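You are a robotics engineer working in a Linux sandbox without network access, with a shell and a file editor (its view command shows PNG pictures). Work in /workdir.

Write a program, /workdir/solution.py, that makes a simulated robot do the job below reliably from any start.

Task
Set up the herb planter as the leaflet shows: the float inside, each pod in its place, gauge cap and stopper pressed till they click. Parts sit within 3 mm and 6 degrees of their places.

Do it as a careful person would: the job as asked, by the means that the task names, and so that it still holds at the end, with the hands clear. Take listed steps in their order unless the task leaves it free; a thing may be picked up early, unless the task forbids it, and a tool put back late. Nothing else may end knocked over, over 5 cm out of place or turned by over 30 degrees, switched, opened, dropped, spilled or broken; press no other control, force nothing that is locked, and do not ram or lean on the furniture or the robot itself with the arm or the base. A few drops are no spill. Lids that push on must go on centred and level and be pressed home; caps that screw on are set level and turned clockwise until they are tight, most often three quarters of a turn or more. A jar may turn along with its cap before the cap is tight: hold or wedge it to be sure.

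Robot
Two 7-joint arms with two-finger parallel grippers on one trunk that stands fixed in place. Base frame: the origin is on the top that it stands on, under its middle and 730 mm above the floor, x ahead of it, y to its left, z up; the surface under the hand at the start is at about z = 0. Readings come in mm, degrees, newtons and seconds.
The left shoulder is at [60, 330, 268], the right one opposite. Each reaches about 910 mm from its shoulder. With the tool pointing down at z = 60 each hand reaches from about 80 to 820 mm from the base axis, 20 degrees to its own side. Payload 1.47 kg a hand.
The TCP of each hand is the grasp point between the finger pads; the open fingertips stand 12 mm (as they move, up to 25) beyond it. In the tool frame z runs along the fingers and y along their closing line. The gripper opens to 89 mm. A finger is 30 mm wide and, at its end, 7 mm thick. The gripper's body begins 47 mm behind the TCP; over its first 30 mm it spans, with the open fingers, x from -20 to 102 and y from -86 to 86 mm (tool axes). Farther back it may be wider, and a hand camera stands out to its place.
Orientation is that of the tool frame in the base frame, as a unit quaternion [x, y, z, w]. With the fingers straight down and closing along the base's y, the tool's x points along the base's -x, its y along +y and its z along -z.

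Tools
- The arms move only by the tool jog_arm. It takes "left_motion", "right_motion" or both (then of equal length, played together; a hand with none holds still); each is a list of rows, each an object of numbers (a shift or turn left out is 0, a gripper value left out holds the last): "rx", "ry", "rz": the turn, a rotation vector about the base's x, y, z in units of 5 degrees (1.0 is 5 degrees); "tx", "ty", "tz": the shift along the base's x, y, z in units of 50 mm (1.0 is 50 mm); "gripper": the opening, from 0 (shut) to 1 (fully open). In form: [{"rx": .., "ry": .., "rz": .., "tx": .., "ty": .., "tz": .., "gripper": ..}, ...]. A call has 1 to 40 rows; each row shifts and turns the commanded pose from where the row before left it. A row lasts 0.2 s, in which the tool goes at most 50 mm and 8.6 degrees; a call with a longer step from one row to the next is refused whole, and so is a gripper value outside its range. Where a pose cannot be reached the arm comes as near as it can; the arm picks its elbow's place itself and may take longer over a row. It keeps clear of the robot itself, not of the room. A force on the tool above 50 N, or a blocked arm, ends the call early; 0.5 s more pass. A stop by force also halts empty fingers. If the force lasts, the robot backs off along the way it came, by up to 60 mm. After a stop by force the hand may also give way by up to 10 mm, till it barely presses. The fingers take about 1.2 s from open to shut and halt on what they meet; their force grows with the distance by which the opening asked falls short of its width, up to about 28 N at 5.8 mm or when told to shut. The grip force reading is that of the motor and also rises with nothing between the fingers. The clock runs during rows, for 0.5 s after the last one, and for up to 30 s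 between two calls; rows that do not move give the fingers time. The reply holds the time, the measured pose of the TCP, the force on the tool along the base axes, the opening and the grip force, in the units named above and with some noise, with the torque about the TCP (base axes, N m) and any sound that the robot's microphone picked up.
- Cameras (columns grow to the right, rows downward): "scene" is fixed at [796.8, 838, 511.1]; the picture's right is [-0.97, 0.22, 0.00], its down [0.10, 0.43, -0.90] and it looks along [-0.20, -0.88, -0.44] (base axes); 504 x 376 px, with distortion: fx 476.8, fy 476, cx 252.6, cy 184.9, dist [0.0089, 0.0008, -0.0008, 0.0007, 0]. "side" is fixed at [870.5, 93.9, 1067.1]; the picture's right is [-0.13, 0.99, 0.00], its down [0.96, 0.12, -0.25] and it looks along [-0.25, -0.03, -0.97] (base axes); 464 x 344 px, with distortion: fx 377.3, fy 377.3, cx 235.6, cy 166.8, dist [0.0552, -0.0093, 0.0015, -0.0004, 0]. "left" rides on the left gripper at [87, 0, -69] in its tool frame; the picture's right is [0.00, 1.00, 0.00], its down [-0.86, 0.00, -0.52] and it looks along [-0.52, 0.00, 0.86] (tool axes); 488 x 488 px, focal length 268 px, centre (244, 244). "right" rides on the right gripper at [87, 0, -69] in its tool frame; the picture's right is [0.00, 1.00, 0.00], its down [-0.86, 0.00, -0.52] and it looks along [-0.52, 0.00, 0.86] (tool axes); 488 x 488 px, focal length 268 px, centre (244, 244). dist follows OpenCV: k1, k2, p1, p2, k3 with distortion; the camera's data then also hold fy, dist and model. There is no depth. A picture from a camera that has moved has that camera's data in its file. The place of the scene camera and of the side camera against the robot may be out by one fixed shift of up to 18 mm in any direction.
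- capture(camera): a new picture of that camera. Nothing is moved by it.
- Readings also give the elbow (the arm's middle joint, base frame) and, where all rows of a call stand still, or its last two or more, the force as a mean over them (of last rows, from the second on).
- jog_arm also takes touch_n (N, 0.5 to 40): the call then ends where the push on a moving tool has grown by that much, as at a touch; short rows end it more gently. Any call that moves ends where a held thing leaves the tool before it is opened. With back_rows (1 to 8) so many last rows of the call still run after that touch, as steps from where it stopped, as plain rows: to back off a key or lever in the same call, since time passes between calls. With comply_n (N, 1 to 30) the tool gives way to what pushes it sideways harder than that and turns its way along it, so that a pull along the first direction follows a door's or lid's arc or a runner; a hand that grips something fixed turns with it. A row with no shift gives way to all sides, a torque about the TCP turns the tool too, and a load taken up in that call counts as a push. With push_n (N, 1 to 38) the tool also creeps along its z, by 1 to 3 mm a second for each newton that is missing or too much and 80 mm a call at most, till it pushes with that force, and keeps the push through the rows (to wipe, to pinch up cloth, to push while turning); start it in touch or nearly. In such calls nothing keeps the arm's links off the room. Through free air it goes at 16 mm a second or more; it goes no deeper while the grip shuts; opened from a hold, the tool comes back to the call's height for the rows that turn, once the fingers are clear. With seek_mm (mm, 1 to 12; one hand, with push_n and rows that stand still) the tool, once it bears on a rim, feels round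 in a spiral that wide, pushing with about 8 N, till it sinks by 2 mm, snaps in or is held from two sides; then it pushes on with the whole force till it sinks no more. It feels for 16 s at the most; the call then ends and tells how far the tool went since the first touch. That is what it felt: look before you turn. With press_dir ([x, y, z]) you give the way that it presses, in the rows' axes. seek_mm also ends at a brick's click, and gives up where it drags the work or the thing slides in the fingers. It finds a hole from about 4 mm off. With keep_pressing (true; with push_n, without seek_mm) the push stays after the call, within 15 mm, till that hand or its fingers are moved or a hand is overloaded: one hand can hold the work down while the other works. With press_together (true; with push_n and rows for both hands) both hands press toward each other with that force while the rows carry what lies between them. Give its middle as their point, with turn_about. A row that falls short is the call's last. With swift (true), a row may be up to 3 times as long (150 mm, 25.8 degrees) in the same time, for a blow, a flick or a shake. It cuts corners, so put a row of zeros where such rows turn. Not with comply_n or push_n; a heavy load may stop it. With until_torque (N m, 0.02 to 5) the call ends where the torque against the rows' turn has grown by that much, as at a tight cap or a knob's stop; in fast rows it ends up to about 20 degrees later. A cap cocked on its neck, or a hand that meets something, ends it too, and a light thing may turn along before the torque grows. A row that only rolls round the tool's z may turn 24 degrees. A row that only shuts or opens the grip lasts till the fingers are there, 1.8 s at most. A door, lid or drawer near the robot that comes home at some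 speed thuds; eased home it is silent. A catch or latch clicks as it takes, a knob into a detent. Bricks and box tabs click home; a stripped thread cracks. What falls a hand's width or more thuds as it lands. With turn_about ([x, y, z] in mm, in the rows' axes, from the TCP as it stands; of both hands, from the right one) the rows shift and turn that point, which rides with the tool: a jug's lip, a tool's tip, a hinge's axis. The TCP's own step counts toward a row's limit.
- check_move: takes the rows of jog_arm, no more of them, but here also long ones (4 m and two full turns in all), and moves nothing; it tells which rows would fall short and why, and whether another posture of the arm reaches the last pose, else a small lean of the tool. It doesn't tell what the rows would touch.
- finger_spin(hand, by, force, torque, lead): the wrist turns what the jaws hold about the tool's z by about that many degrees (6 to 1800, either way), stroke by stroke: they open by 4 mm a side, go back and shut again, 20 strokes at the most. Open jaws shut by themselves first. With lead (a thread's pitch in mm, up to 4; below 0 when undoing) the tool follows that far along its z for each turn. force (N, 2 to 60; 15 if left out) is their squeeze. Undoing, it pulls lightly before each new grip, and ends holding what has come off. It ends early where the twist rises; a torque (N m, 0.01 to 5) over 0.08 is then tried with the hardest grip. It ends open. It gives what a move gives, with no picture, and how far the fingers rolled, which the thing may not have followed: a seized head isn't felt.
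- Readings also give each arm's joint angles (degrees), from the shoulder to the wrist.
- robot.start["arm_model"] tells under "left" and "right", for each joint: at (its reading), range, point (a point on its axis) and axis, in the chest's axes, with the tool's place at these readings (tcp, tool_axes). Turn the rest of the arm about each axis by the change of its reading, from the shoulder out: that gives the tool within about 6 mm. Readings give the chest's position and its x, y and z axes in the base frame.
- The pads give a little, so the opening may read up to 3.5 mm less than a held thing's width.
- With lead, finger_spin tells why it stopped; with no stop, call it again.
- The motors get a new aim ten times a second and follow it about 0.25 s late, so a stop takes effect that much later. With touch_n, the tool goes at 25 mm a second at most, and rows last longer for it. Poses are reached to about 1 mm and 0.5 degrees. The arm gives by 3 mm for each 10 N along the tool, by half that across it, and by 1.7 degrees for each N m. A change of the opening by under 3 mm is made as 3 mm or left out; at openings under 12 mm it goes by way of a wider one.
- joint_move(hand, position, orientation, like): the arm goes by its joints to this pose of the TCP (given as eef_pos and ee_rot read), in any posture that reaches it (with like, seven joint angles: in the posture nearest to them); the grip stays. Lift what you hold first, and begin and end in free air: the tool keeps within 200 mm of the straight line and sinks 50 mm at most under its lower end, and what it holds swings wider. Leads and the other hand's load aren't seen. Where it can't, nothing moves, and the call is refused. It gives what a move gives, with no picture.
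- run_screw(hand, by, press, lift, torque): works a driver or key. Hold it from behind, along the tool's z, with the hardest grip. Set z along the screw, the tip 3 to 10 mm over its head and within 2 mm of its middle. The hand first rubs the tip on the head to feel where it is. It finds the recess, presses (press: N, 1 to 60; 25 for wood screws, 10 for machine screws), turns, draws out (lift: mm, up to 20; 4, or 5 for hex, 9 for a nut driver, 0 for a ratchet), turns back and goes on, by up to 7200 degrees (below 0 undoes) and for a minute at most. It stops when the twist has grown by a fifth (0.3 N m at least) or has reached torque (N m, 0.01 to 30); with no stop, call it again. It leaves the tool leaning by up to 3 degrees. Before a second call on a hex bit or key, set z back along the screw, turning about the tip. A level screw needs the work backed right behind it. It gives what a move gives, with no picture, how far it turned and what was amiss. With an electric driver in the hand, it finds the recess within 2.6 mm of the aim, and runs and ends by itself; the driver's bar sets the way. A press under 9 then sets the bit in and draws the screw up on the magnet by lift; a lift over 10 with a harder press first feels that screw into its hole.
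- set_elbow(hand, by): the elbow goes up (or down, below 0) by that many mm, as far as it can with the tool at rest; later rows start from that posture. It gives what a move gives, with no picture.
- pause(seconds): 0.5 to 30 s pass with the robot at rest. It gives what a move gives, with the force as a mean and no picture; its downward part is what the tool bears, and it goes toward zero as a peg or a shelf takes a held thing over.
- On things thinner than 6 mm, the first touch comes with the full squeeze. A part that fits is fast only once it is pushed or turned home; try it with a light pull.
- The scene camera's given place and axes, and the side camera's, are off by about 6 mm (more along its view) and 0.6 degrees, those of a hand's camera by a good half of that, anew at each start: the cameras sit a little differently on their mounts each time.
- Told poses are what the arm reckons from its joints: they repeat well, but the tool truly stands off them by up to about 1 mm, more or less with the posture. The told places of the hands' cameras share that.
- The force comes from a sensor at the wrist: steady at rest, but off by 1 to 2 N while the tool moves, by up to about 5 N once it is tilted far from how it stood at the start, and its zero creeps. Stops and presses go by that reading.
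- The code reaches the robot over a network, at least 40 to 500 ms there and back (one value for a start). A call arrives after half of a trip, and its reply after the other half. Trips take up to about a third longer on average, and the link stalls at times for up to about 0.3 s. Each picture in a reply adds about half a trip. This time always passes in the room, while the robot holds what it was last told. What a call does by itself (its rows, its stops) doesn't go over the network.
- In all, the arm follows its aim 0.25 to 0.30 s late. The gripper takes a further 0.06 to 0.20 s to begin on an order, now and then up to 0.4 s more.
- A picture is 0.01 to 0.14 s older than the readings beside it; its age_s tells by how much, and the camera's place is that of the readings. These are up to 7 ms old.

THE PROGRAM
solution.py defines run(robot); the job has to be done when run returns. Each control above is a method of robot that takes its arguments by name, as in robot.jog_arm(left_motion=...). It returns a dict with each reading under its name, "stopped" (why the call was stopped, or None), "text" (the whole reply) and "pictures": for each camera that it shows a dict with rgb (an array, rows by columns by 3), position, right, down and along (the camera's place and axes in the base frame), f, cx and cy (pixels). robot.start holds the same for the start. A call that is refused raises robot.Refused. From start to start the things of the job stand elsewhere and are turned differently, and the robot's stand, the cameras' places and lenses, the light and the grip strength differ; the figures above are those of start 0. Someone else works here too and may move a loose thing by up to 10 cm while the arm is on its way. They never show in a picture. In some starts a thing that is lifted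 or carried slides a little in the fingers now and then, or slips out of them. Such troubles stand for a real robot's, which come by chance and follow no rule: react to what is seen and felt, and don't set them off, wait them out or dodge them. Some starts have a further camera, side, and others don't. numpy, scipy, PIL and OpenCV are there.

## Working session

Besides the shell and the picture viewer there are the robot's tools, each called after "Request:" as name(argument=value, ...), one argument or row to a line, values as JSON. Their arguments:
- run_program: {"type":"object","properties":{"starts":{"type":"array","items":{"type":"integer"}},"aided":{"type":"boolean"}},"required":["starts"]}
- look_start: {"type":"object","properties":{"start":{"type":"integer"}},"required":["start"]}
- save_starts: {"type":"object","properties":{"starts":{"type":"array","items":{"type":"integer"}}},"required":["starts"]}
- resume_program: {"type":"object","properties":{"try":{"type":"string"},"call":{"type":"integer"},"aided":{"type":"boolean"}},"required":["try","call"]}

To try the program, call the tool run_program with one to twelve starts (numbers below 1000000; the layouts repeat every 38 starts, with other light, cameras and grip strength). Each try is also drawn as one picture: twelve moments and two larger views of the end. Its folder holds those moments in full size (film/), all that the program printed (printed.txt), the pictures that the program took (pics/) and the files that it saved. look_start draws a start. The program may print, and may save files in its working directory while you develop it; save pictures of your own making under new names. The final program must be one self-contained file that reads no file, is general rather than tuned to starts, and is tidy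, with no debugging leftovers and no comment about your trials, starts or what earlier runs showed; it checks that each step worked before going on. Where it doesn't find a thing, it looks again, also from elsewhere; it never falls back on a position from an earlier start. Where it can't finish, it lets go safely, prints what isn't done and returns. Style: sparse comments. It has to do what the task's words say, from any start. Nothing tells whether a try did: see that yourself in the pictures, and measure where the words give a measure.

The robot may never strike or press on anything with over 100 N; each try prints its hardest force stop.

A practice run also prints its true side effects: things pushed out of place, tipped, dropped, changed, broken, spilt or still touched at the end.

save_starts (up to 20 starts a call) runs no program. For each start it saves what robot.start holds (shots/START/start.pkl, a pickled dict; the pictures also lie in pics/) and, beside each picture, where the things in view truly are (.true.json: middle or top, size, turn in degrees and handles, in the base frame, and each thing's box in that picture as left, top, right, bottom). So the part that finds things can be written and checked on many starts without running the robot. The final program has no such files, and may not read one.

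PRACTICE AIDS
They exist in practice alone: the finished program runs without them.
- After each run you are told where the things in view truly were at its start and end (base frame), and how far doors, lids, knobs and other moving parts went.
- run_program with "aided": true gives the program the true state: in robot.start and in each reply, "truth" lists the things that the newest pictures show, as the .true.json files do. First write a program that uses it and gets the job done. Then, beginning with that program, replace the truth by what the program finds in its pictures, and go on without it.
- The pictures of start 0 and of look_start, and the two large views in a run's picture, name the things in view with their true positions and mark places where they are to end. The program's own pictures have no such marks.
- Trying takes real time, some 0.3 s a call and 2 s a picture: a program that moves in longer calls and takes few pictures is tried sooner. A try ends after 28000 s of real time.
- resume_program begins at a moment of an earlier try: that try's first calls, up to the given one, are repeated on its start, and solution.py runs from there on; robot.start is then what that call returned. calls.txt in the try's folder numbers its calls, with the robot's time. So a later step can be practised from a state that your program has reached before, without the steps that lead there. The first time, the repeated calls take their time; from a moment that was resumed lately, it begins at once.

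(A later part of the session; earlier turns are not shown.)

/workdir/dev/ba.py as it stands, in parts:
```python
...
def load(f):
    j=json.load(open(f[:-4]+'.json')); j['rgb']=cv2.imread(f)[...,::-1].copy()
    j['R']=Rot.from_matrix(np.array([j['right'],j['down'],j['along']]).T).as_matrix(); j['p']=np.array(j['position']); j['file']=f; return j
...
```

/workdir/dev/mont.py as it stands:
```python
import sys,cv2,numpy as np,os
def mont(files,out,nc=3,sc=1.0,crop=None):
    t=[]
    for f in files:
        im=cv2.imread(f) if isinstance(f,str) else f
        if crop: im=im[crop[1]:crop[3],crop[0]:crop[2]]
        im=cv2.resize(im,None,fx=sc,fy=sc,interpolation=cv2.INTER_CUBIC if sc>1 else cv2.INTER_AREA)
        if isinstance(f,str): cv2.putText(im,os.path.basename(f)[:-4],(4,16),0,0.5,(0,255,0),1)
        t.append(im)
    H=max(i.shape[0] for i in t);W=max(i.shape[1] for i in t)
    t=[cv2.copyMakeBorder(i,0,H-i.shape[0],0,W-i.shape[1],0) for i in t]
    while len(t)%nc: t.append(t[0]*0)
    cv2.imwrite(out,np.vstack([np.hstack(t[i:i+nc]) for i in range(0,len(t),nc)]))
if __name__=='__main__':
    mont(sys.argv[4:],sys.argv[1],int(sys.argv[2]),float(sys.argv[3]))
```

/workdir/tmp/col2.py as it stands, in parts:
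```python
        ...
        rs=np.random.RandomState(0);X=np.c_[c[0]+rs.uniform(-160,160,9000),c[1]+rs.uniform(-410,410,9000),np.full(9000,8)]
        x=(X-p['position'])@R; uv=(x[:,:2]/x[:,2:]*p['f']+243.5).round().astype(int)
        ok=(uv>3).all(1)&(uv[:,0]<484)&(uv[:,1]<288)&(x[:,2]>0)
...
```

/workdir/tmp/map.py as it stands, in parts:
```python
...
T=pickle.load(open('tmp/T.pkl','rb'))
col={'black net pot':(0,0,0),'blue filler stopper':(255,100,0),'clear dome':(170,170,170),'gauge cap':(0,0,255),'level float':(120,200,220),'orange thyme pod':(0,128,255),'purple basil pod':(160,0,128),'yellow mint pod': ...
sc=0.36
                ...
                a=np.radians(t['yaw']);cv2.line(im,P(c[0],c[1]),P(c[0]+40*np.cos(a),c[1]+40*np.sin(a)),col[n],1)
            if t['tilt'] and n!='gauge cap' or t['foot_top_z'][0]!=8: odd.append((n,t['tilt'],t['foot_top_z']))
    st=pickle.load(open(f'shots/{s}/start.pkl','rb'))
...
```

View /workdir/tmp/a.png

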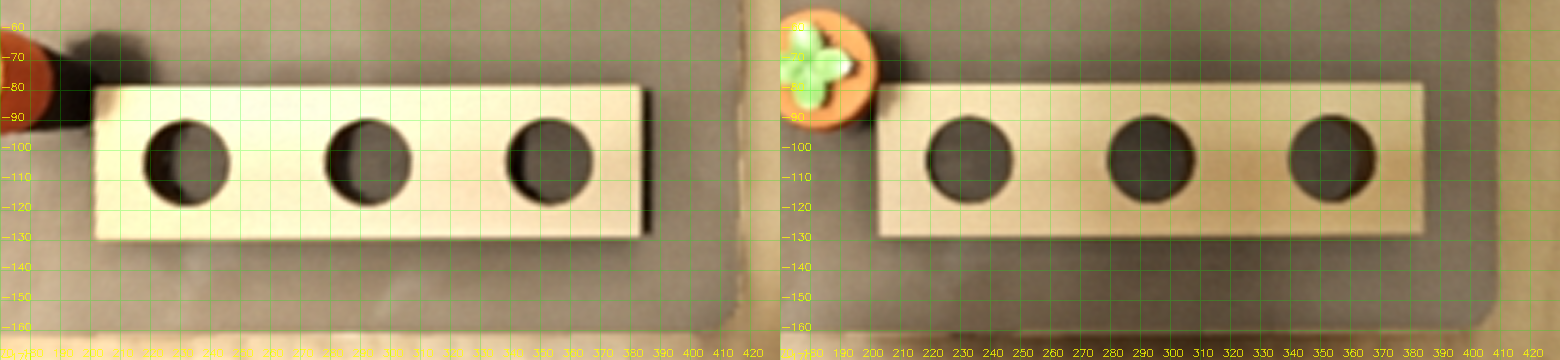

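```bash
cd /workdir; cat > src/a_shapes.py <<'E'
"""Sets up the herb planter: float, deck, gauge cap, stopper, net pots, pods and domes.

The hand cameras find every part by fitting its outline. Lengths are in mm, angles in degrees.
"""
import itertools

import cv2
import numpy as np
from scipy.spatial.transform import Rotation

EX, EY, EZ = np.eye(3)
ALL = np.eye(3)


# ---------------------------------------------------------------- geometry

def unit(v):
    return v / np.maximum(np.linalg.norm(v, axis=-1, keepdims=True), 1e-9)


def turn(rotvec):
    return Rotation.from_rotvec(rotvec, degrees=True).as_matrix()


def turn_of(R):
    return Rotation.from_matrix(R).as_rotvec(degrees=True)


def angle(a, b):
    return np.degrees(np.arccos(np.clip(np.dot(unit(a), unit(b)), -1, 1)))


def swing(a, b):
    """The shortest turn that takes direction a to direction b."""
    axis = np.cross(a, b)
    if np.linalg.norm(axis) < 1e-6:
        axis = np.cross(a, EX if abs(a[0]) < 0.9 else EY)
    return turn(unit(axis) * angle(a, b))


def ramp(x, zero, one):
    return np.clip((x - zero) / (one - zero), 0, 1)


def grid(*axes):
    return np.stack(np.meshgrid(*axes, indexing='ij'), -1).astype(float)


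class Pose:
    def __init__(self, p=(0, 0, 0), R=ALL):
        self.p, self.R = np.array(p, float), np.array(R, float)

    def __matmul__(self, other):
        return Pose(self.apply(other.p), self.R @ other.R)

    @property
    def inverse(self):
        return Pose(-self.p @ self.R, self.R.T)

    @property
    def axis(self):
        return self.R[:, 2]

    def apply(self, X):
        return np.asarray(X, float) @ self.R.T + self.p

    def local(self, X):
        return (np.asarray(X, float) - self.p) @ self.R

    def shifted(self, d):
        return Pose(self.p + d, self.R)

    def turned(self, R, about):
        return Pose(R @ (self.p - about) + about, R @ self.R)


def flat(x, y, z, yaw=0):
    return Pose((x, y, z), turn(EZ * yaw))


def ray_span(origin, rays, low, high):
    """Where rays enter and leave a box, in multiples of their length."""
    inverse = 1 / np.where(abs(rays) < 1e-9, 1e-9, rays)
    a, b = (low - origin) * inverse, (high - origin) * inverse
    return np.minimum(a, b).max(-1), np.maximum(a, b).min(-1)


class Sweep:
    """A profile of (radius, height, colour of the face that ends there), led round a point or a rectangle."""

    def __init__(self, *profile, at=(0, 0), half=(0, 0), solid=True):
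        self.corners = np.array([c[:2] for c in profile], float)
        self.colours = [c[2] if len(c) > 2 else None for c in profile[1:]]
        self.along = unit(np.diff(self.corners, axis=0))
        self.normals = self.along[:, ::-1] * [1, -1]
        self.at, self.half, self.solid = np.array(at, float), np.array(half, float), solid
        reach = self.half + self.corners[:, 0].max()
        self.low = np.r_[self.at - reach, self.corners[:, 1].min()]
        self.high = np.r_[self.at + reach, self.corners[:, 1].max()]
        if solid:
            section = self.corners.copy()
            section[section[:, 0] == 0, 0] = -200
            self.start = np.array([-self.half.min(), self.low[2] - 10])
            self.end = self.corners.max(0) + 10
            cells = grid(*[np.arange(a, b + 1) for a, b in zip(self.start, self.end)])
            self.table = -np.array([[cv2.pointPolygonTest(section.astype('f4'), tuple(c), True) for c in row]
                                    for row in cells], 'f4')

    def distance(self, X):
        d = abs(X[..., :2] - self.at) - self.half
        radius = np.linalg.norm(np.maximum(d, 0), axis=-1) + np.minimum(d.max(-1), 0)
        place = np.stack([radius, X[..., 2]], -1)
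        inside = np.clip(place, self.start, self.end - 1)
        return sample(self.table, (inside - self.start)[..., ::-1]) + np.linalg.norm(place - inside, axis=-1)

    def loop(self, radius, step):
        """Points of the path that the profile is led round, and the outward direction at each."""
        n = 4 * int(np.clip(radius * 1.6 / step, 2, 24))
        a = (np.arange(n) + 0.5) * 2 * np.pi / n
        out = np.c_[np.cos(a), np.sin(a)]
        base, outs = [np.sign(out) * self.half], [out]
        for k, sign in itertools.product((0, 1), (1, -1)):
            run = np.arange(step - self.half[1 - k], self.half[1 - k], 2 * step)
            outs.append(np.tile(np.eye(2)[k] * sign, (len(run), 1)))
            base.append(outs[-1] * self.half + np.outer(run, np.eye(2)[1 - k]))
        return np.pad(np.vstack(base) + self.at, ((0, 0), (0, 1))), np.pad(np.vstack(outs), ((0, 0), (0, 1)))

    def edges(self, eye, step):
        """Yields (points, tangents, outward directions, inner colour, outer colour) as seen from eye."""
        for k in range(1, len(self.corners) - 1):
            (r, z), before, after = self.corners[k], self.colours[k - 1], self.colours[k]
            base, out = self.loop(r, step)
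            X, T = base + out * r + EZ * z, np.cross(EZ, out)
            na, nb, across = (out * v[0] + EZ * v[1] for v in (self.normals[k - 1], self.normals[k],
                                                              self.along[k - 1] + self.along[k]))
            a, b = ((n * (eye - X)).sum(1) > 0 for n in (na, nb))
            if self.along[k] @ self.normals[k - 1] < 0:
                for seen, colour in ((a & ~b, before), (b & ~a, after)):
                    yield X[seen], T[seen], (na + nb)[seen], colour, None
            if before != after or self.along[k] @ self.along[k - 1] < 0.1:
                yield X[a & b], T[a & b], across[a & b], before, after
        if self.half.any():
            return
        offset = eye - np.r_[self.at, 0]
        for k, ((r, z), (nr, nz)) in enumerate(zip(self.corners, self.normals)):
            cosine = (nr * r + nz * (z - offset[2])) / (nr * np.hypot(*offset[:2]) + 1e-9)
            if nr < 0.05 or abs(cosine) >= 1:
                continue
            n = max(1, int(np.linalg.norm(self.corners[k + 1] - (r, z)) / step))
            rz = (r, z) + np.outer((np.arange(n) + 0.5) / n, self.corners[k + 1] - (r, z))
            for a in np.arctan2(offset[1], offset[0]) + np.array([1, -1]) * np.arccos(cosine):
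                out = np.array([np.cos(a), np.sin(a), 0])
                T, O = (np.tile(out * v[0] + EZ * v[1], (n, 1)) for v in (self.along[k], (nr, nz)))
                yield np.r_[self.at, 0] + rz[:, :1] * out + rz[:, 1:] * EZ, T, O, self.colours[k], None


def sample(image, uv, how=cv2.INTER_LINEAR):
    """The image's values at (column, row) places of any array shape."""
    places = uv.reshape(-1, 2).astype('f4')
    n = len(places)
    places = np.concatenate([places, np.zeros((256 - n % 256, 2), 'f4')]).reshape(-1, 256, 2)
    values = cv2.remap(image, places, None, how, borderMode=cv2.BORDER_REPLICATE)
    return values.reshape(-1, *image.shape[2:])[:n].reshape(uv.shape[:-1] + image.shape[2:])


class Shape:
    def __init__(self, name, *sweeps):
        self.name, self.sweeps = name, sweeps
        self.solids = [s for s in sweeps if s.solid]
        self.low = np.min([s.low for s in self.solids], 0)
        self.high = np.max([s.high for s in self.solids], 0)
        self.middle = (self.low + self.high) / 2
        self.size = np.linalg.norm(self.high - self.middle)
        self.clear = any('glass' in s.colours for s in sweeps)

    def distance(self, X):
        return np.min([s.distance(X) for s in self.solids], 0)

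    def blocks(self, origin, rays, near, far):
        """Which rays pass through the shape between these multiples of their length."""
        enter, leave = ray_span(origin, rays, self.low, self.high)
        enter, leave = np.maximum(enter, near), np.minimum(leave, far)
        hit = enter < leave
        if hit.any():
            t = enter[hit, None] + (leave - enter)[hit, None] * np.linspace(0.02, 0.98, 28)
            hit[hit] = self.distance(origin + rays[hit, None] * t[..., None]).min(1) < -0.35
        return hit


class Thing:
    def __init__(self, shape, pose, quality=0.0):
        self.shape, self.pose, self.quality = shape, pose, quality

    @property
    def middle(self):
        return self.pose.apply(self.shape.middle)

    @property
    def tilt(self):
        return angle(self.pose.axis, EZ)

    def at(self, pose):
        return Thing(self.shape, pose)

    def distance(self, X):
        return self.shape.distance(self.pose.local(X))


# ---------------------------------------------------------------- the kit

GAUGE_AT, FILLER_AT, WELLS_AT = (-108, 22), (-108, -20), ((-50, 0), (20, 0), (90, 0))
MAT_TOP, TANK_FLOOR, TANK_TOP, DECK_LIP, DECK_TOP = 8, 3, 60, 6, 10


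def hole(at, radius, z, colour):
    return Sweep((radius + 3, z), (radius, z, colour), (radius, z - 4, 'black'), at=at, solid=False)


def pod(name, colour):
    return Shape(name, Sweep((0, 0), (11, 0, 'black'), (15.5, 38, 'black'), (16.5, 38.1, 'black'),
                             (16.5, 64, colour), (0, 64, colour)),
                 Sweep((0, 64), (1.5, 64), (1.5, 72), (11, 74), (11, 78), (0, 78)))


MAT = Shape('mat', Sweep((0, 0), (15, 0), (15, MAT_TOP, 'mat'), (0, MAT_TOP, 'mat'), half=(405, 150)),
            Sweep((0, 8), (1, 8), (1, 24, 'wood'), (0, 24, 'wood'), at=(295, 105), half=(89, 24)))
LEAFLET = Shape('leaflet', Sweep((0, -2), (1, -2), (1, 0, 'white'), (0, 0, 'white'), at=(0, 150), half=(209, 149)))
TANK = Shape('tank', Sweep((0, 0), (8, 0), (8, TANK_TOP, 'white'), (5, TANK_TOP, 'white'), (5, TANK_FLOOR, 'white'),
                           (0, TANK_FLOOR), half=(127, 42)),
             Sweep((16, 3), (16, 13, 'white'), (13.5, 13, 'white'), (13.5, 3, 'white'), at=GAUGE_AT))
DECK = Shape('deck', Sweep((0, 0), (4, 0), (4, DECK_LIP), (8, DECK_LIP), (8, DECK_TOP, 'green'),
                           (0, DECK_TOP, 'green'), half=(127, 42)),
             Sweep((9, DECK_TOP), (9, 20), (5.5, 20, 'green'), (5.5, DECK_TOP, 'black'), at=GAUGE_AT),
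             hole(FILLER_AT, 11.5, DECK_TOP, 'green'), *[hole(at, 21.3, DECK_TOP, 'green') for at in WELLS_AT])
FLOAT = Shape('float', Sweep((0, 0), (12, 0, 'cream'), (12, 30, 'cream'), (3, 30, 'cream'), (3, 80, 'red'),
                             (0, 80, 'red')))
CAP = Shape('gauge cap', Sweep((0, 0), (12, 0, 'glass'), (12, 30, 'glass'), (13, 30, 'red'), (13, 34, 'red'),
                               (0, 34, 'red')))
STOPPER = Shape('stopper', Sweep((0, 0), (11, 0, 'blue'), (11, 6, 'blue'), (15, 6, 'blue'), (15, 19.5, 'blue'),
                                 (13.5, 21, 'blue'), (0, 21, 'blue')))
POT = Shape('net pot', Sweep((0, 0), (15.5, 0, 'black'), (20.5, 42, 'black'), (27, 42, 'black'), (27, 45, 'black'),
                             (21, 45, 'black'), (21, 55, 'black'), (18.5, 55, 'black'), (13.5, 3), (0, 3)))
DOME = Shape('dome', Sweep((23, 0), (25.5, 0, 'glass'), (25.5, 4, 'glass'), (24.5, 4, 'glass'), (24.5, 35, 'glass'),
                           (22.6, 41.1, 'glass'), (17.3, 46.3, 'glass'), (9.4, 49.8, 'glass'), (0, 51, 'glass')))
PODS = {'purple': pod('basil pod', 'purple'), 'yellow': pod('mint pod', 'yellow'), 'orange': pod('thyme pod', 'orange')}
E
cat > src/b_vision.py <<'E'


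# ---------------------------------------------------------------- the gripper's shape

def fingertip(width):
    """How far the fingertips stand beyond the TCP at this opening."""
    return float(np.interp(width, (0, 20, 40, 60, 75, 89), (23.7, 24.2, 23.2, 20.3, 16.6, 11.6)))


def gripper_boxes(width):
    """Low and high corners, in the tool frame, of boxes that make up the hand; the fingers come first."""
    tip, w = fingertip(width), width / 2
    link = np.interp(width, (0, 30, 60, 89), (51, 64, 75, 85))
    one_side = [((-15, w, tip - 8), (15, w + 7, tip)), ((-15, w, tip - 40), (15, w + 13, tip - 8)),
                ((-14, w, tip - 54), (14, w + 19, tip - 38)), ((-9, w, tip - 66), (9, (w + 19 + link) / 2, tip - 50)),
                ((-9, w, -82), (9, link, tip - 60))]
    boxes = []
    for (x0, y0, z0), (x1, y1, z1) in one_side:
        boxes += [((x0, y0, z0), (x1, y1, z1)), ((x0, -y1, z0), (x1, -y0, z1))]
    boxes += [((-27, -50, -85), (27, 50, -47)), ((-36, -50, -150), (36, 50, -85)), ((-58, -18, -121), (-30, 18, -84)),
              ((36, -14, -125), (80, 14, -88)), ((76, -16, -102), (103, 16, -65)), ((-44, -52, -200), (44, 52, -150))]
    return np.array(boxes, float)


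# ---------------------------------------------------------------- pictures

HUES = {'green': (-130, 22, 0.22), 'yellow': (-85, 14, 0.45), 'orange': (-46, 12, 0.55), 'red': (-5, 16, 0.45),
        'purple': (52, 25, 0.25), 'blue': (150, 25, 0.18)}
MAT_CHROMA = np.array([0.155, -0.16])


class Camera:
    """A hand camera's deviation from its told place, and its colour cast."""

    def __init__(self):
        self.mount, self.cast = Pose(), np.array([0.025, -0.04])


class Picture:
    def __init__(self, data, camera, tool, width):
        self.camera, self.tool, self.width = camera, tool, width
        axes = np.array([data['right'], data['down'], data['along']]).T
        self.told = Pose(data['position'], Rotation.from_matrix(axes).as_matrix())
        self.f, self.centre = data['f'], np.array([data['cx'], data['cy']]) - 0.5
        rgb = np.asarray(data['rgb'], 'f4')
        self.size = np.array(rgb.shape[1::-1])
        smooth = cv2.GaussianBlur(rgb, (0, 0), 0.7)
        self.slopes = [cv2.Sobel(smooth, cv2.CV_32F, k, 1 - k, scale=1 / 8) for k in (1, 0)]
        self.level = cv2.GaussianBlur(rgb.mean(2), (0, 0), 4) + 20
        log = np.log(cv2.GaussianBlur(rgb, (0, 0), 1.0) + 4)
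        self.chroma, self.light = log[..., ::2] - log[..., 1:2], log.mean(2)
        self.maps = {}

    @property
    def pose(self):
        return self.told @ self.camera.mount

    def project(self, X):
        Y = self.pose.local(X)
        return self.centre + self.f * Y[..., :2] / np.maximum(Y[..., 2:], 1)

    def shows(self, X, others=()):
        """Which points lie in the frame and are hidden neither by the hand nor by the other things."""
        uv = self.project(X)
        seen = ((uv > 4) & (uv < self.size - 5)).all(-1)
        eye, rays = self.pose.p, X[seen] - self.pose.p
        free = np.ones(len(rays), bool)
        for low, high in gripper_boxes(self.width)[:11] + [[-1, -0.3, -1], [1, 0.3, 1]]:
            enter, leave = ray_span(self.tool.local(eye), rays @ self.tool.R, low, high)
            free &= (enter > np.minimum(leave, 1)) | (leave < 0)
        for other in others:
            if not other.shape.clear:
                free &= ~other.shape.blocks(other.pose.local(eye), rays @ other.pose.R, 0, 0.99)
        seen[seen] = free
        return seen

    def likeness(self, colour):
        """For each pixel, from 0 to 1, how well it matches this colour."""
        if colour not in self.maps:
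            a, b = (self.chroma - self.camera.cast.astype('f4')).transpose(2, 0, 1)
            hue, strength = np.degrees(np.arctan2(b, a)), np.hypot(a, b)
            brown = (a * MAT_CHROMA[0] + b * MAT_CHROMA[1]) / (MAT_CHROMA @ MAT_CHROMA)
            if colour in HUES:
                middle, spread, least = HUES[colour]
                off = abs((hue - middle + 180) % 360 - 180)
                like = ramp(off, 1.6 * spread, 0.7 * spread) * ramp(strength, 0.7 * least, 1.25 * least)
            elif colour == 'black':
                like = ramp(self.light + 0.5 * np.clip(brown, 0, 1), 5.0, 3.3) * ramp(strength, 0.7, 0.4)
            elif colour == 'white':
                like = ramp(strength, 0.16, 0.07) * ramp(self.light, 4.0, 4.8)
            elif colour == 'glass':
                like = ramp(brown, 1.0, 0.45) * ramp(strength, 0.35, 0.25) * ramp(self.light, 3.3, 3.9)
            elif colour == 'cream':
                like = ramp(np.hypot(a - 0.03, (b + 0.15) / 2), 0.13, 0.05) * ramp(self.light, 3.6, 4.4)
            elif colour == 'mat':
                like = ramp(np.hypot(a - MAT_CHROMA[0], b - MAT_CHROMA[1]), 0.10, 0.05)
            else:
                like = ramp(abs(hue + 58), 22, 12) * ramp(strength, 0.24, 0.30)
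            self.maps[colour] = like.astype('f4')
        return self.maps[colour]


def colour_at(pictures, colour, X, others=()):
    """The mean likeness to a colour at points in space, over the pictures that show them."""
    total, count = np.zeros(X.shape[:-1]), np.zeros(X.shape[:-1])
    for picture in pictures:
        seen = picture.shows(X, others)
        total[seen] += sample(picture.likeness(colour), picture.project(X[seen]))
        count += seen
    return total / np.maximum(count, 1), count


class Outline:
    """The edges of a thing that a picture should show."""

    def __init__(self, thing, picture, others=(), spacing=3.0):
        self.picture, shape, pose = picture, thing.shape, thing.pose
        eye = pose.local(picture.pose.p)
        step = spacing * np.linalg.norm(eye - shape.middle) / picture.f
        runs = [run for sweep in shape.sweeps for run in sweep.edges(eye, step) if run[3]]
        X, T, O = (np.vstack([run[k] for run in runs]) for k in range(3))
        inner, outer = (np.concatenate([[run[k] or ''] * len(run[0]) for run in runs]) for k in (3, 4))
        keep = picture.shows(pose.apply(X), others)
        self.share = keep.mean()
        rays = X - eye
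        keep &= ~shape.blocks(eye, rays, 0, 0.99)
        before_itself = shape.blocks(eye, rays + unit(O) * step / 2, 1.01, 3) & (outer == '') & (inner != 'red')
        self.X, self.inner = pose.apply(X[keep]), inner[keep]
        self.crease = (before_itself | (inner == outer))[keep]
        self.uv = picture.project(self.X)
        tangent, outward = (picture.project(self.X + V[keep] @ pose.R.T * 0.1) - self.uv for V in (T, O))
        self.normal = unit(tangent[:, ::-1] * [1, -1])
        self.normal *= np.where((self.normal * outward).sum(1) < 0, -1, 1)[:, None]
        self.faint = np.where(self.inner == 'glass', 0.018, 0.04)[:, None]

    def evidence(self, uv, how=cv2.INTER_LINEAR):
        """For places (edge point, trial): the contrast across the edge, and how much it looks like this edge."""
        picture, normal = self.picture, self.normal[:, None]
        gx, gy = (sample(slope, uv, how) for slope in picture.slopes)
        across = ((gx * normal[..., :1] + gy * normal[..., 1:]) ** 2).mean(-1)
        aligned = across / ((gx ** 2 + gy ** 2).mean(-1) + 1e-6)
        relative = across / sample(picture.level, uv) ** 2
        like = np.full(across.shape, 0.35)
        for colour in set(self.inner):
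            own = (self.inner == colour) & ~self.crease
            inside, outside = (sample(picture.likeness(colour), uv[own] + normal[own] * s) for s in (-2.2, 2.2))
            like[own] = np.clip(0.1 + 0.3 * inside + 1.8 * (inside - outside), 0.08, 1)
        return np.sqrt(across), relative / (relative + self.faint ** 2) * aligned ** 2 * like

    def peaks(self, reach):
        """Offsets along the normals at which the picture has edges, and the weight of each."""
        steps = np.arange(-reach - 1, reach + 1.1, 0.5)
        contrast, weight = self.evidence(self.uv[:, None] + self.normal[:, None] * steps[:, None], cv2.INTER_CUBIC)
        before, here, after = contrast[:, :-2], contrast[:, 1:-1], contrast[:, 2:]
        strongest = cv2.dilate(contrast, np.ones((1, 13), 'u1'))[:, 1:-1] if len(contrast) else here
        top = (here > before) & (here >= after)
        fine = np.clip(0.25 * (after - before) / np.maximum(2 * here - before - after, 1e-6), -0.3, 0.3)
        return steps[1:-1] + fine, weight[:, 1:-1] * top * np.minimum(1, 1.6 * here / (strongest + 1e-6)) ** 2

    def motion(self, about):
        """How each edge point moves along its normal, in pixels, with a shift and a turn about a point."""
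        camera = self.picture.pose
        Y = camera.local(self.X)
        g = np.c_[self.normal, -(self.normal * Y[:, :2]).sum(1) / Y[:, 2]] * self.picture.f / Y[:, 2:] @ camera.R.T
        return np.c_[g, np.cross(self.X - about, g) * np.pi / 180]


def solve(J, offsets, weights, prior, so_far, spreads):
    """The robust step that brings edge points onto picture edges, and how well each point then matches."""
    step = np.zeros(J.shape[1])
    for spread in spreads:
        miss = offsets - (J @ step)[:, None]
        w = weights * np.exp(-0.5 * (miss / spread) ** 2)
        total = w.sum(1)
        pull = (w * miss).sum(1) / (total + 1e-9)
        trust = total / (total + 0.25) / (4 * spread ** 2)
        step += np.linalg.solve((J.T * trust) @ J + np.diag(prior ** -2.0),
                                J.T @ (trust * pull) - (so_far + step) / prior ** 2)
    miss = offsets - (J @ step)[:, None]
    return step, np.minimum(1, (weights * np.exp(-0.5 * (miss / 1.2) ** 2)).sum(1))


def moved(thing, step, frame):
    return thing.pose.turned(turn(frame @ step[3:]), thing.middle).shifted(frame @ step[:3])


def fit(thing, pictures, prior, others=(), frame=ALL, reaches=(5, 3, 2)):
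    """Refines a pose; prior gives its spread along and about the frame's axes."""
    thing, prior, total = thing.at(thing.pose), np.maximum(prior, 1e-3), np.zeros(6)
    for reach in reaches:
        outlines = [o for o in (Outline(thing, picture, others) for picture in pictures) if len(o.X) > 8]
        if not outlines:
            return thing
        J = np.vstack([o.motion(thing.middle) for o in outlines]) @ np.kron(np.eye(2), frame)
        offsets, weights = (np.vstack(part) for part in zip(*[o.peaks(reach + 1) for o in outlines]))
        step, match = solve(J, offsets, weights, prior, total, np.geomspace(reach * 0.5, reach * 0.33, 5))
        thing.pose, total = moved(thing, step, frame), total + step
    crease = np.concatenate([o.crease for o in outlines])
    thing.quality = match[~crease].sum() / ((~crease).sum() + 8)
    return thing


def slide(thing, pictures, shifts, others=()):
    """The thing moved by whichever of the shifts lays its outline best on the pictures."""
    score, count = np.zeros(len(shifts)), 8
    for picture in pictures:
        outline = Outline(thing, picture, others, spacing=5.0)
        if len(outline.X) > 4:
            score += outline.evidence(picture.project(outline.X[:, None] + shifts))[1][~outline.crease].sum(0)
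            count += (~outline.crease).sum()
    return Thing(thing.shape, thing.pose.shifted(shifts[np.argmax(score)]), score.max() / count)


def disc(radius, step, frame=ALL):
    side = np.arange(-(radius // step), radius // step + 1) * step
    shifts = grid(side, side, [0]).reshape(-1, 3)
    return shifts[np.linalg.norm(shifts, axis=1) <= radius + 1e-6] @ frame.T


def calibrate(camera, pictures, things, others):
    """Finds how the camera sits on its mount, together with the places of things that stand flat."""
    prior = np.r_[[4.0] * 3, [0.5] * 3, np.tile([20, 20, 0.3, 0.01, 0.01, 5], len(things))]
    total = np.zeros(len(prior))
    for reach in (7, 4, 3, 2):
        rows, offsets, weights = [], [], []
        for (k, thing), picture in itertools.product(enumerate(things), pictures):
            outline = Outline(thing, picture, [o for o in others if o is not thing])
            if len(outline.X) > 8:
                J = np.zeros((len(outline.X), len(prior)))
                J[:, :6] = -outline.motion(picture.pose.p) @ np.kron(np.eye(2), picture.pose.R)
                J[:, 6 + 6 * k:12 + 6 * k] = outline.motion(thing.middle)
                for gathered, part in zip((rows, offsets, weights), (J, *outline.peaks(reach + 1))):
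                    gathered.append(part)
        step, match = solve(np.vstack(rows), np.vstack(offsets), np.vstack(weights), prior, total,
                            np.geomspace(reach * 0.5, reach * 0.33, 6))
        total += step
        camera.mount = camera.mount @ Pose(step[:3], turn(step[3:6]))
        for k, thing in enumerate(things):
            thing.pose = moved(thing, step[6 + 6 * k:12 + 6 * k], ALL)
    return match.mean()
E
cat > dev/off.py <<'E'
import sys,pickle,json,glob,time,os
sys.path.insert(0,'/workdir/dev')
for f in sorted(glob.glob('/workdir/src/[a-c]_*.py')): exec(compile(open(f).read(),f,'exec'))
from mont import mont
np.set_printoptions(precision=2,suppress=True,linewidth=170)
NOM=Pose([87,0,-69],np.array([[0,1,0],[-.8557,0,-.5175],[-.5175,0,.8557]]).T)
def mk(d,cam,width=None):
    told=Pose(d['position'],Rotation.from_matrix(np.array([d['right'],d['down'],d['along']]).T).as_matrix())
    p=Picture(d,cam,d.get('tool') or told@NOM.inverse,d['width'] if width is None else width); p.rgb=d['rgb']; p.tag=d.get('tag'); p.hand=d.get('hand'); return p
def pngpic(f,cam,width=89):
    d=json.load(open(f[:-4]+'.json')); d['rgb']=cv2.imread(f)[...,::-1].copy(); return mk(d,cam,width)
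SH={'float':FLOAT,'deck':DECK,'net pot':POT,'purple':PODS['purple'],'yellow':PODS['yellow'],'orange':PODS['orange'],'dome':DOME,'gauge':CAP,'stopper':STOPPER,'tank':TANK,'mat':MAT}
def true_things(truth):
    o=[]
    for t in truth:
        for k,s in SH.items():
            if k in t['name']:
                th=Thing(s,flat(*t['centre'][:2],t['foot_top_z'][0],t['yaw'])); th.t=t; o.append(th)
    return o
def dataset(s,run='007'):
    d=pickle.load(open(glob.glob(f'/workdir/runs/{run}_start{s}/data.pkl')[0],'rb')); cams={'left':Camera(),'right':Camera()}
    return [mk(p,cams[p['hand']]) for p in d['pics']],cams,true_things(d['truth']),d
def draw(thing,pic,others=(),size=300,pad=1.25,gam=.7,more=()):
    c=pic.project(thing.middle); r=thing.shape.size*pic.f/pic.pose.local(thing.middle)[2]*pad; k=size/2/r
    M=np.array([[k,0,size/2-k*c[0]],[0,k,size/2-k*c[1]]])
    im=cv2.warpAffine(pic.rgb[...,::-1],M,(size,size),flags=cv2.INTER_CUBIC); im=(255*(im/255)**gam).astype('u1')
    for th in (thing,*more):
        o=Outline(th,pic,others)
        for uv,cr in zip(o.uv,o.crease):
            q=(uv*k+M[:,2])*16; cv2.circle(im,(int(q[0]),int(q[1])),14,(255,255,0) if cr else (0,255,0),-1,cv2.LINE_AA,4)
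    cv2.putText(im,'%s %.2f'%(thing.shape.name,thing.quality),(2,12),0,.45,(0,0,255),1)
    return im
E
cat > tmp/t1.py <<'E'
exec(open('dev/off.py').read())
ims=[]
for s in (5,8,11,16):
    P,cams,T,d=dataset(s)
    for h in cams:
        g=lambda sh:[t.at(t.pose) for t in T if t.shape is sh]
        for name,things,tags in (('tank',g(TANK),('calib',)),('tank all',g(TANK),('calib','survey','close')),('tank+deck',g(TANK)+g(DECK),('calib','survey','close'))):
            cams[h].mount=Pose(); t0=time.time()
            q=calibrate(cams[h],[p for p in P if p.hand==h and p.tag in tags],things,[])
            print(s,h,'%-10s'%name,'%.2f'%q,cams[h].mount.p,turn_of(cams[h].mount.R),[np.r_[t.pose.p-g(t.shape)[0].pose.p,turn_of(t.pose.R@g(t.shape)[0].pose.R.T)[2]] for t in things],'%.1fs'%(time.time()-t0))
    if s==16:
        C=[p for p in P if p.tag=='calib']; ims+=[draw(things[0],C[i],size=620,pad=.95,gam=1.3) for i in (0,1)]+[draw(things[1],[p for p in P if p.tag=='survey'][4],size=620,pad=1)]
mont(ims,'tmp/a.png',3)
E
python3 tmp/t1.py
```

```text
5 left tank       0.43 [ 2.6  -0.12  3.  ] [-0.23 -0.18 -0.23] [array([ 0.86,  1.07, -0.17,  0.36])] 0.2s
5 left tank all   0.38 [3.03 1.48 4.16] [ 0.18 -0.33 -0.01] [array([ 0.88,  0.85, -0.79,  0.07])] 0.7s
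5 left tank+deck  0.39 [2.83 1.17 4.55] [ 0.15 -0.28 -0.02] [array([ 0.91,  0.84, -1.19,  0.09]), array([ 2.06, -0.5 ,  0.49,  0.24])] 1.2s
5 right tank       0.42 [-0.38  0.38 -0.78] [-0.18 -0.03  0.1 ] [array([ 0.23,  0.58, -0.15, -0.28])] 0.2s
5 right tank all   0.41 [-1.18  1.66 -0.41] [ 0.12  0.17 -0.02] [array([ 0.18,  0.61, -0.19, -0.07])] 0.3s
5 right tank+deck  0.46 [-0.87  1.22  0.72] [ 0.11  0.12 -0.08] [array([ 0.21,  0.6 , -1.14, -0.04]), array([ 0.46, -0.33,  0.97, -0.02])] 0.7s
8 left tank       0.41 [1.35 1.75 1.79] [ 0.02  0.11 -0.07] [array([-0.13, -0.6 , -0.1 , -0.14])] 0.2s
8 left tank all   0.39 [0.92 3.51 2.37] [ 0.44  0.22 -0.13] [array([-0.17, -0.64, -0.31, -0.06])] 0.5s
8 left tank+deck  0.40 [1.03 3.37 2.66] [ 0.44  0.2  -0.14] [array([-0.16, -0.62, -0.58, -0.06]), array([ 0.52, -3.63,  0.34, -0.15])] 0.9s
8 right tank       0.43 [ 0.02 -2.35 -3.74] [-0.16 -0.03 -0.01] [array([ 0.34,  0.1 ,  0.01, -0.13])] 0.2s
8 right tank all   0.39 [-0.27 -0.86 -3.23] [ 0.19  0.04 -0.09] [array([ 0.28,  0.11, -0.07, -0.02])] 0.5s
8 right tank+deck  0.45 [ 0.07 -1.92 -1.94] [ 0.07 -0.03 -0.13] [array([ 0.31,  0.16, -1.24, -0.02]), array([ 0.42, -1.56,  1.04,  0.04])] 1.1s
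11 left tank       0.42 [ 0.45  1.76 -0.25] [-0.08 -0.08 -0.09] [array([-0.16,  0.57,  0.04,  0.17])] 0.2s
11 left tank all   0.37 [0.9  3.34 0.14] [ 0.29 -0.21  0.03] [array([-0.25,  0.34, -0.02, -0.01])] 0.6s
11 left tank+deck  0.38 [0.83 3.32 0.48] [ 0.32 -0.19  0.03] [array([-0.23,  0.34, -0.33,  0.  ]), array([ 1.02, -2.18,  0.35, -0.17])] 1.0s
11 right tank       0.41 [ 0.2  -1.95  2.1 ] [-0.16  0.09 -0.08] [array([0.4 , 0.36, 0.03, 0.18])] 0.2s
11 right tank all   0.40 [ 0.08 -0.52  2.49] [0.17 0.07 0.12] [array([ 0.33,  0.38, -0.03, -0.01])] 0.3s
11 right tank+deck  0.45 [ 0.44 -1.12  3.34] [0.12 0.01 0.03] [array([ 0.35,  0.38, -0.8 ,  0.04]), array([ 0.94, -1.36,  0.78, -0.  ])] 0.7s
16 left tank       0.37 [-0.27 -0.33  2.39] [-0.06 -0.21 -0.09] [array([ 0.71, -0.58,  0.1 , -0.23])] 0.2s
16 left tank all   0.34 [-0.11 -0.13  2.53] [-0.01 -0.19 -0.36] [array([ 0.69, -0.49,  0.06,  0.05])] 0.6s
16 left tank+deck  0.35 [-0.74  0.08  3.06] [ 0.07 -0.05 -0.31] [array([ 0.71, -0.52, -0.34,  0.05]), array([ 1.36, -0.63,  0.4 ,  0.21])] 1.1s
16 right tank       0.43 [ 0.66  0.21 -4.28] [0.08 0.08 0.06] [array([ 0.27,  0.24, -0.02,  0.11])] 0.2s
16 right tank all   0.39 [ 0.89  0.97 -3.84] [0.27 0.   0.17] [array([ 0.23,  0.25, -0.08, -0.05])] 0.4s
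16 right tank+deck  0.44 [ 0.74 -0.68 -2.63] [0.03 0.04 0.18] [array([ 0.28,  0.21, -1.31, -0.05]), array([0.05, 1.13, 1.03, 0.21])] 1.0s
```

View /workdir/tmp/a.png

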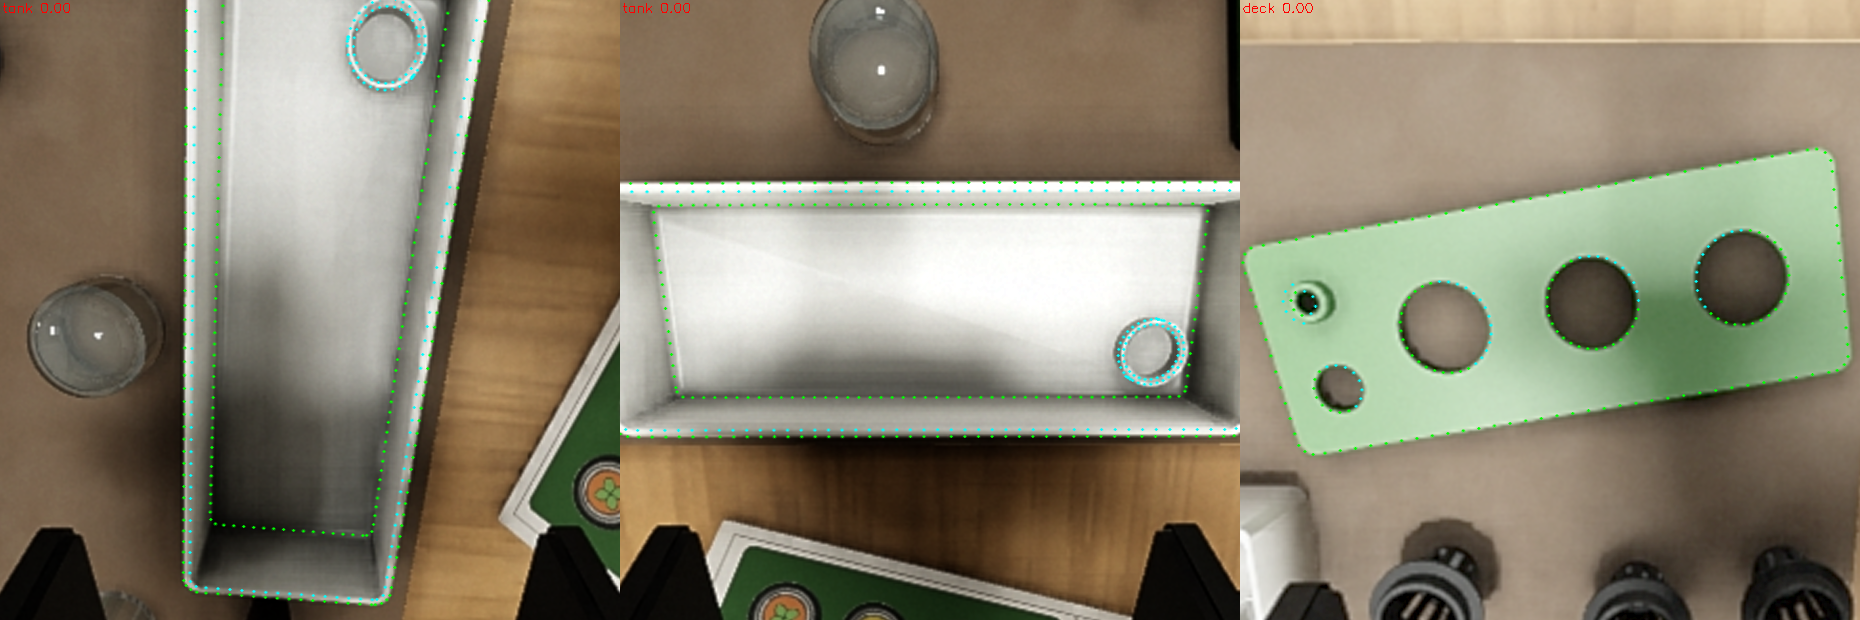

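```bash
cd /workdir; ls; ls src dev tmp runs; wc -l src/* dev/*
```

```text
dev
pics
runs
shots
solution.py
src
start0
tmp
dev:
ba.py
base.py
e1.py
e2.py
e3.py
kin.py
mont.py
off.py
rect.py
util.py

runs:
003_start5
004_start0
005_start0
006_start18
007_start11
007_start16
007_start5
007_start8

src:
a_shapes.py
b_vision.py

tmp:
T.pkl
a.png
b.png
col.py
col2.py
k.py
left.png
m1.png
m2.png
map.png
map.py
right.png
scene.png
side.png
t1.py
tab.py
  245 src/a_shapes.py
  240 src/b_vision.py
   35 dev/ba.py
   27 dev/base.py
   24 dev/e1.py
   28 dev/e2.py
   33 dev/e3.py
   23 dev/kin.py
   15 dev/mont.py
   32 dev/off.py
   13 dev/rect.py
   22 dev/util.py
  737 total
```

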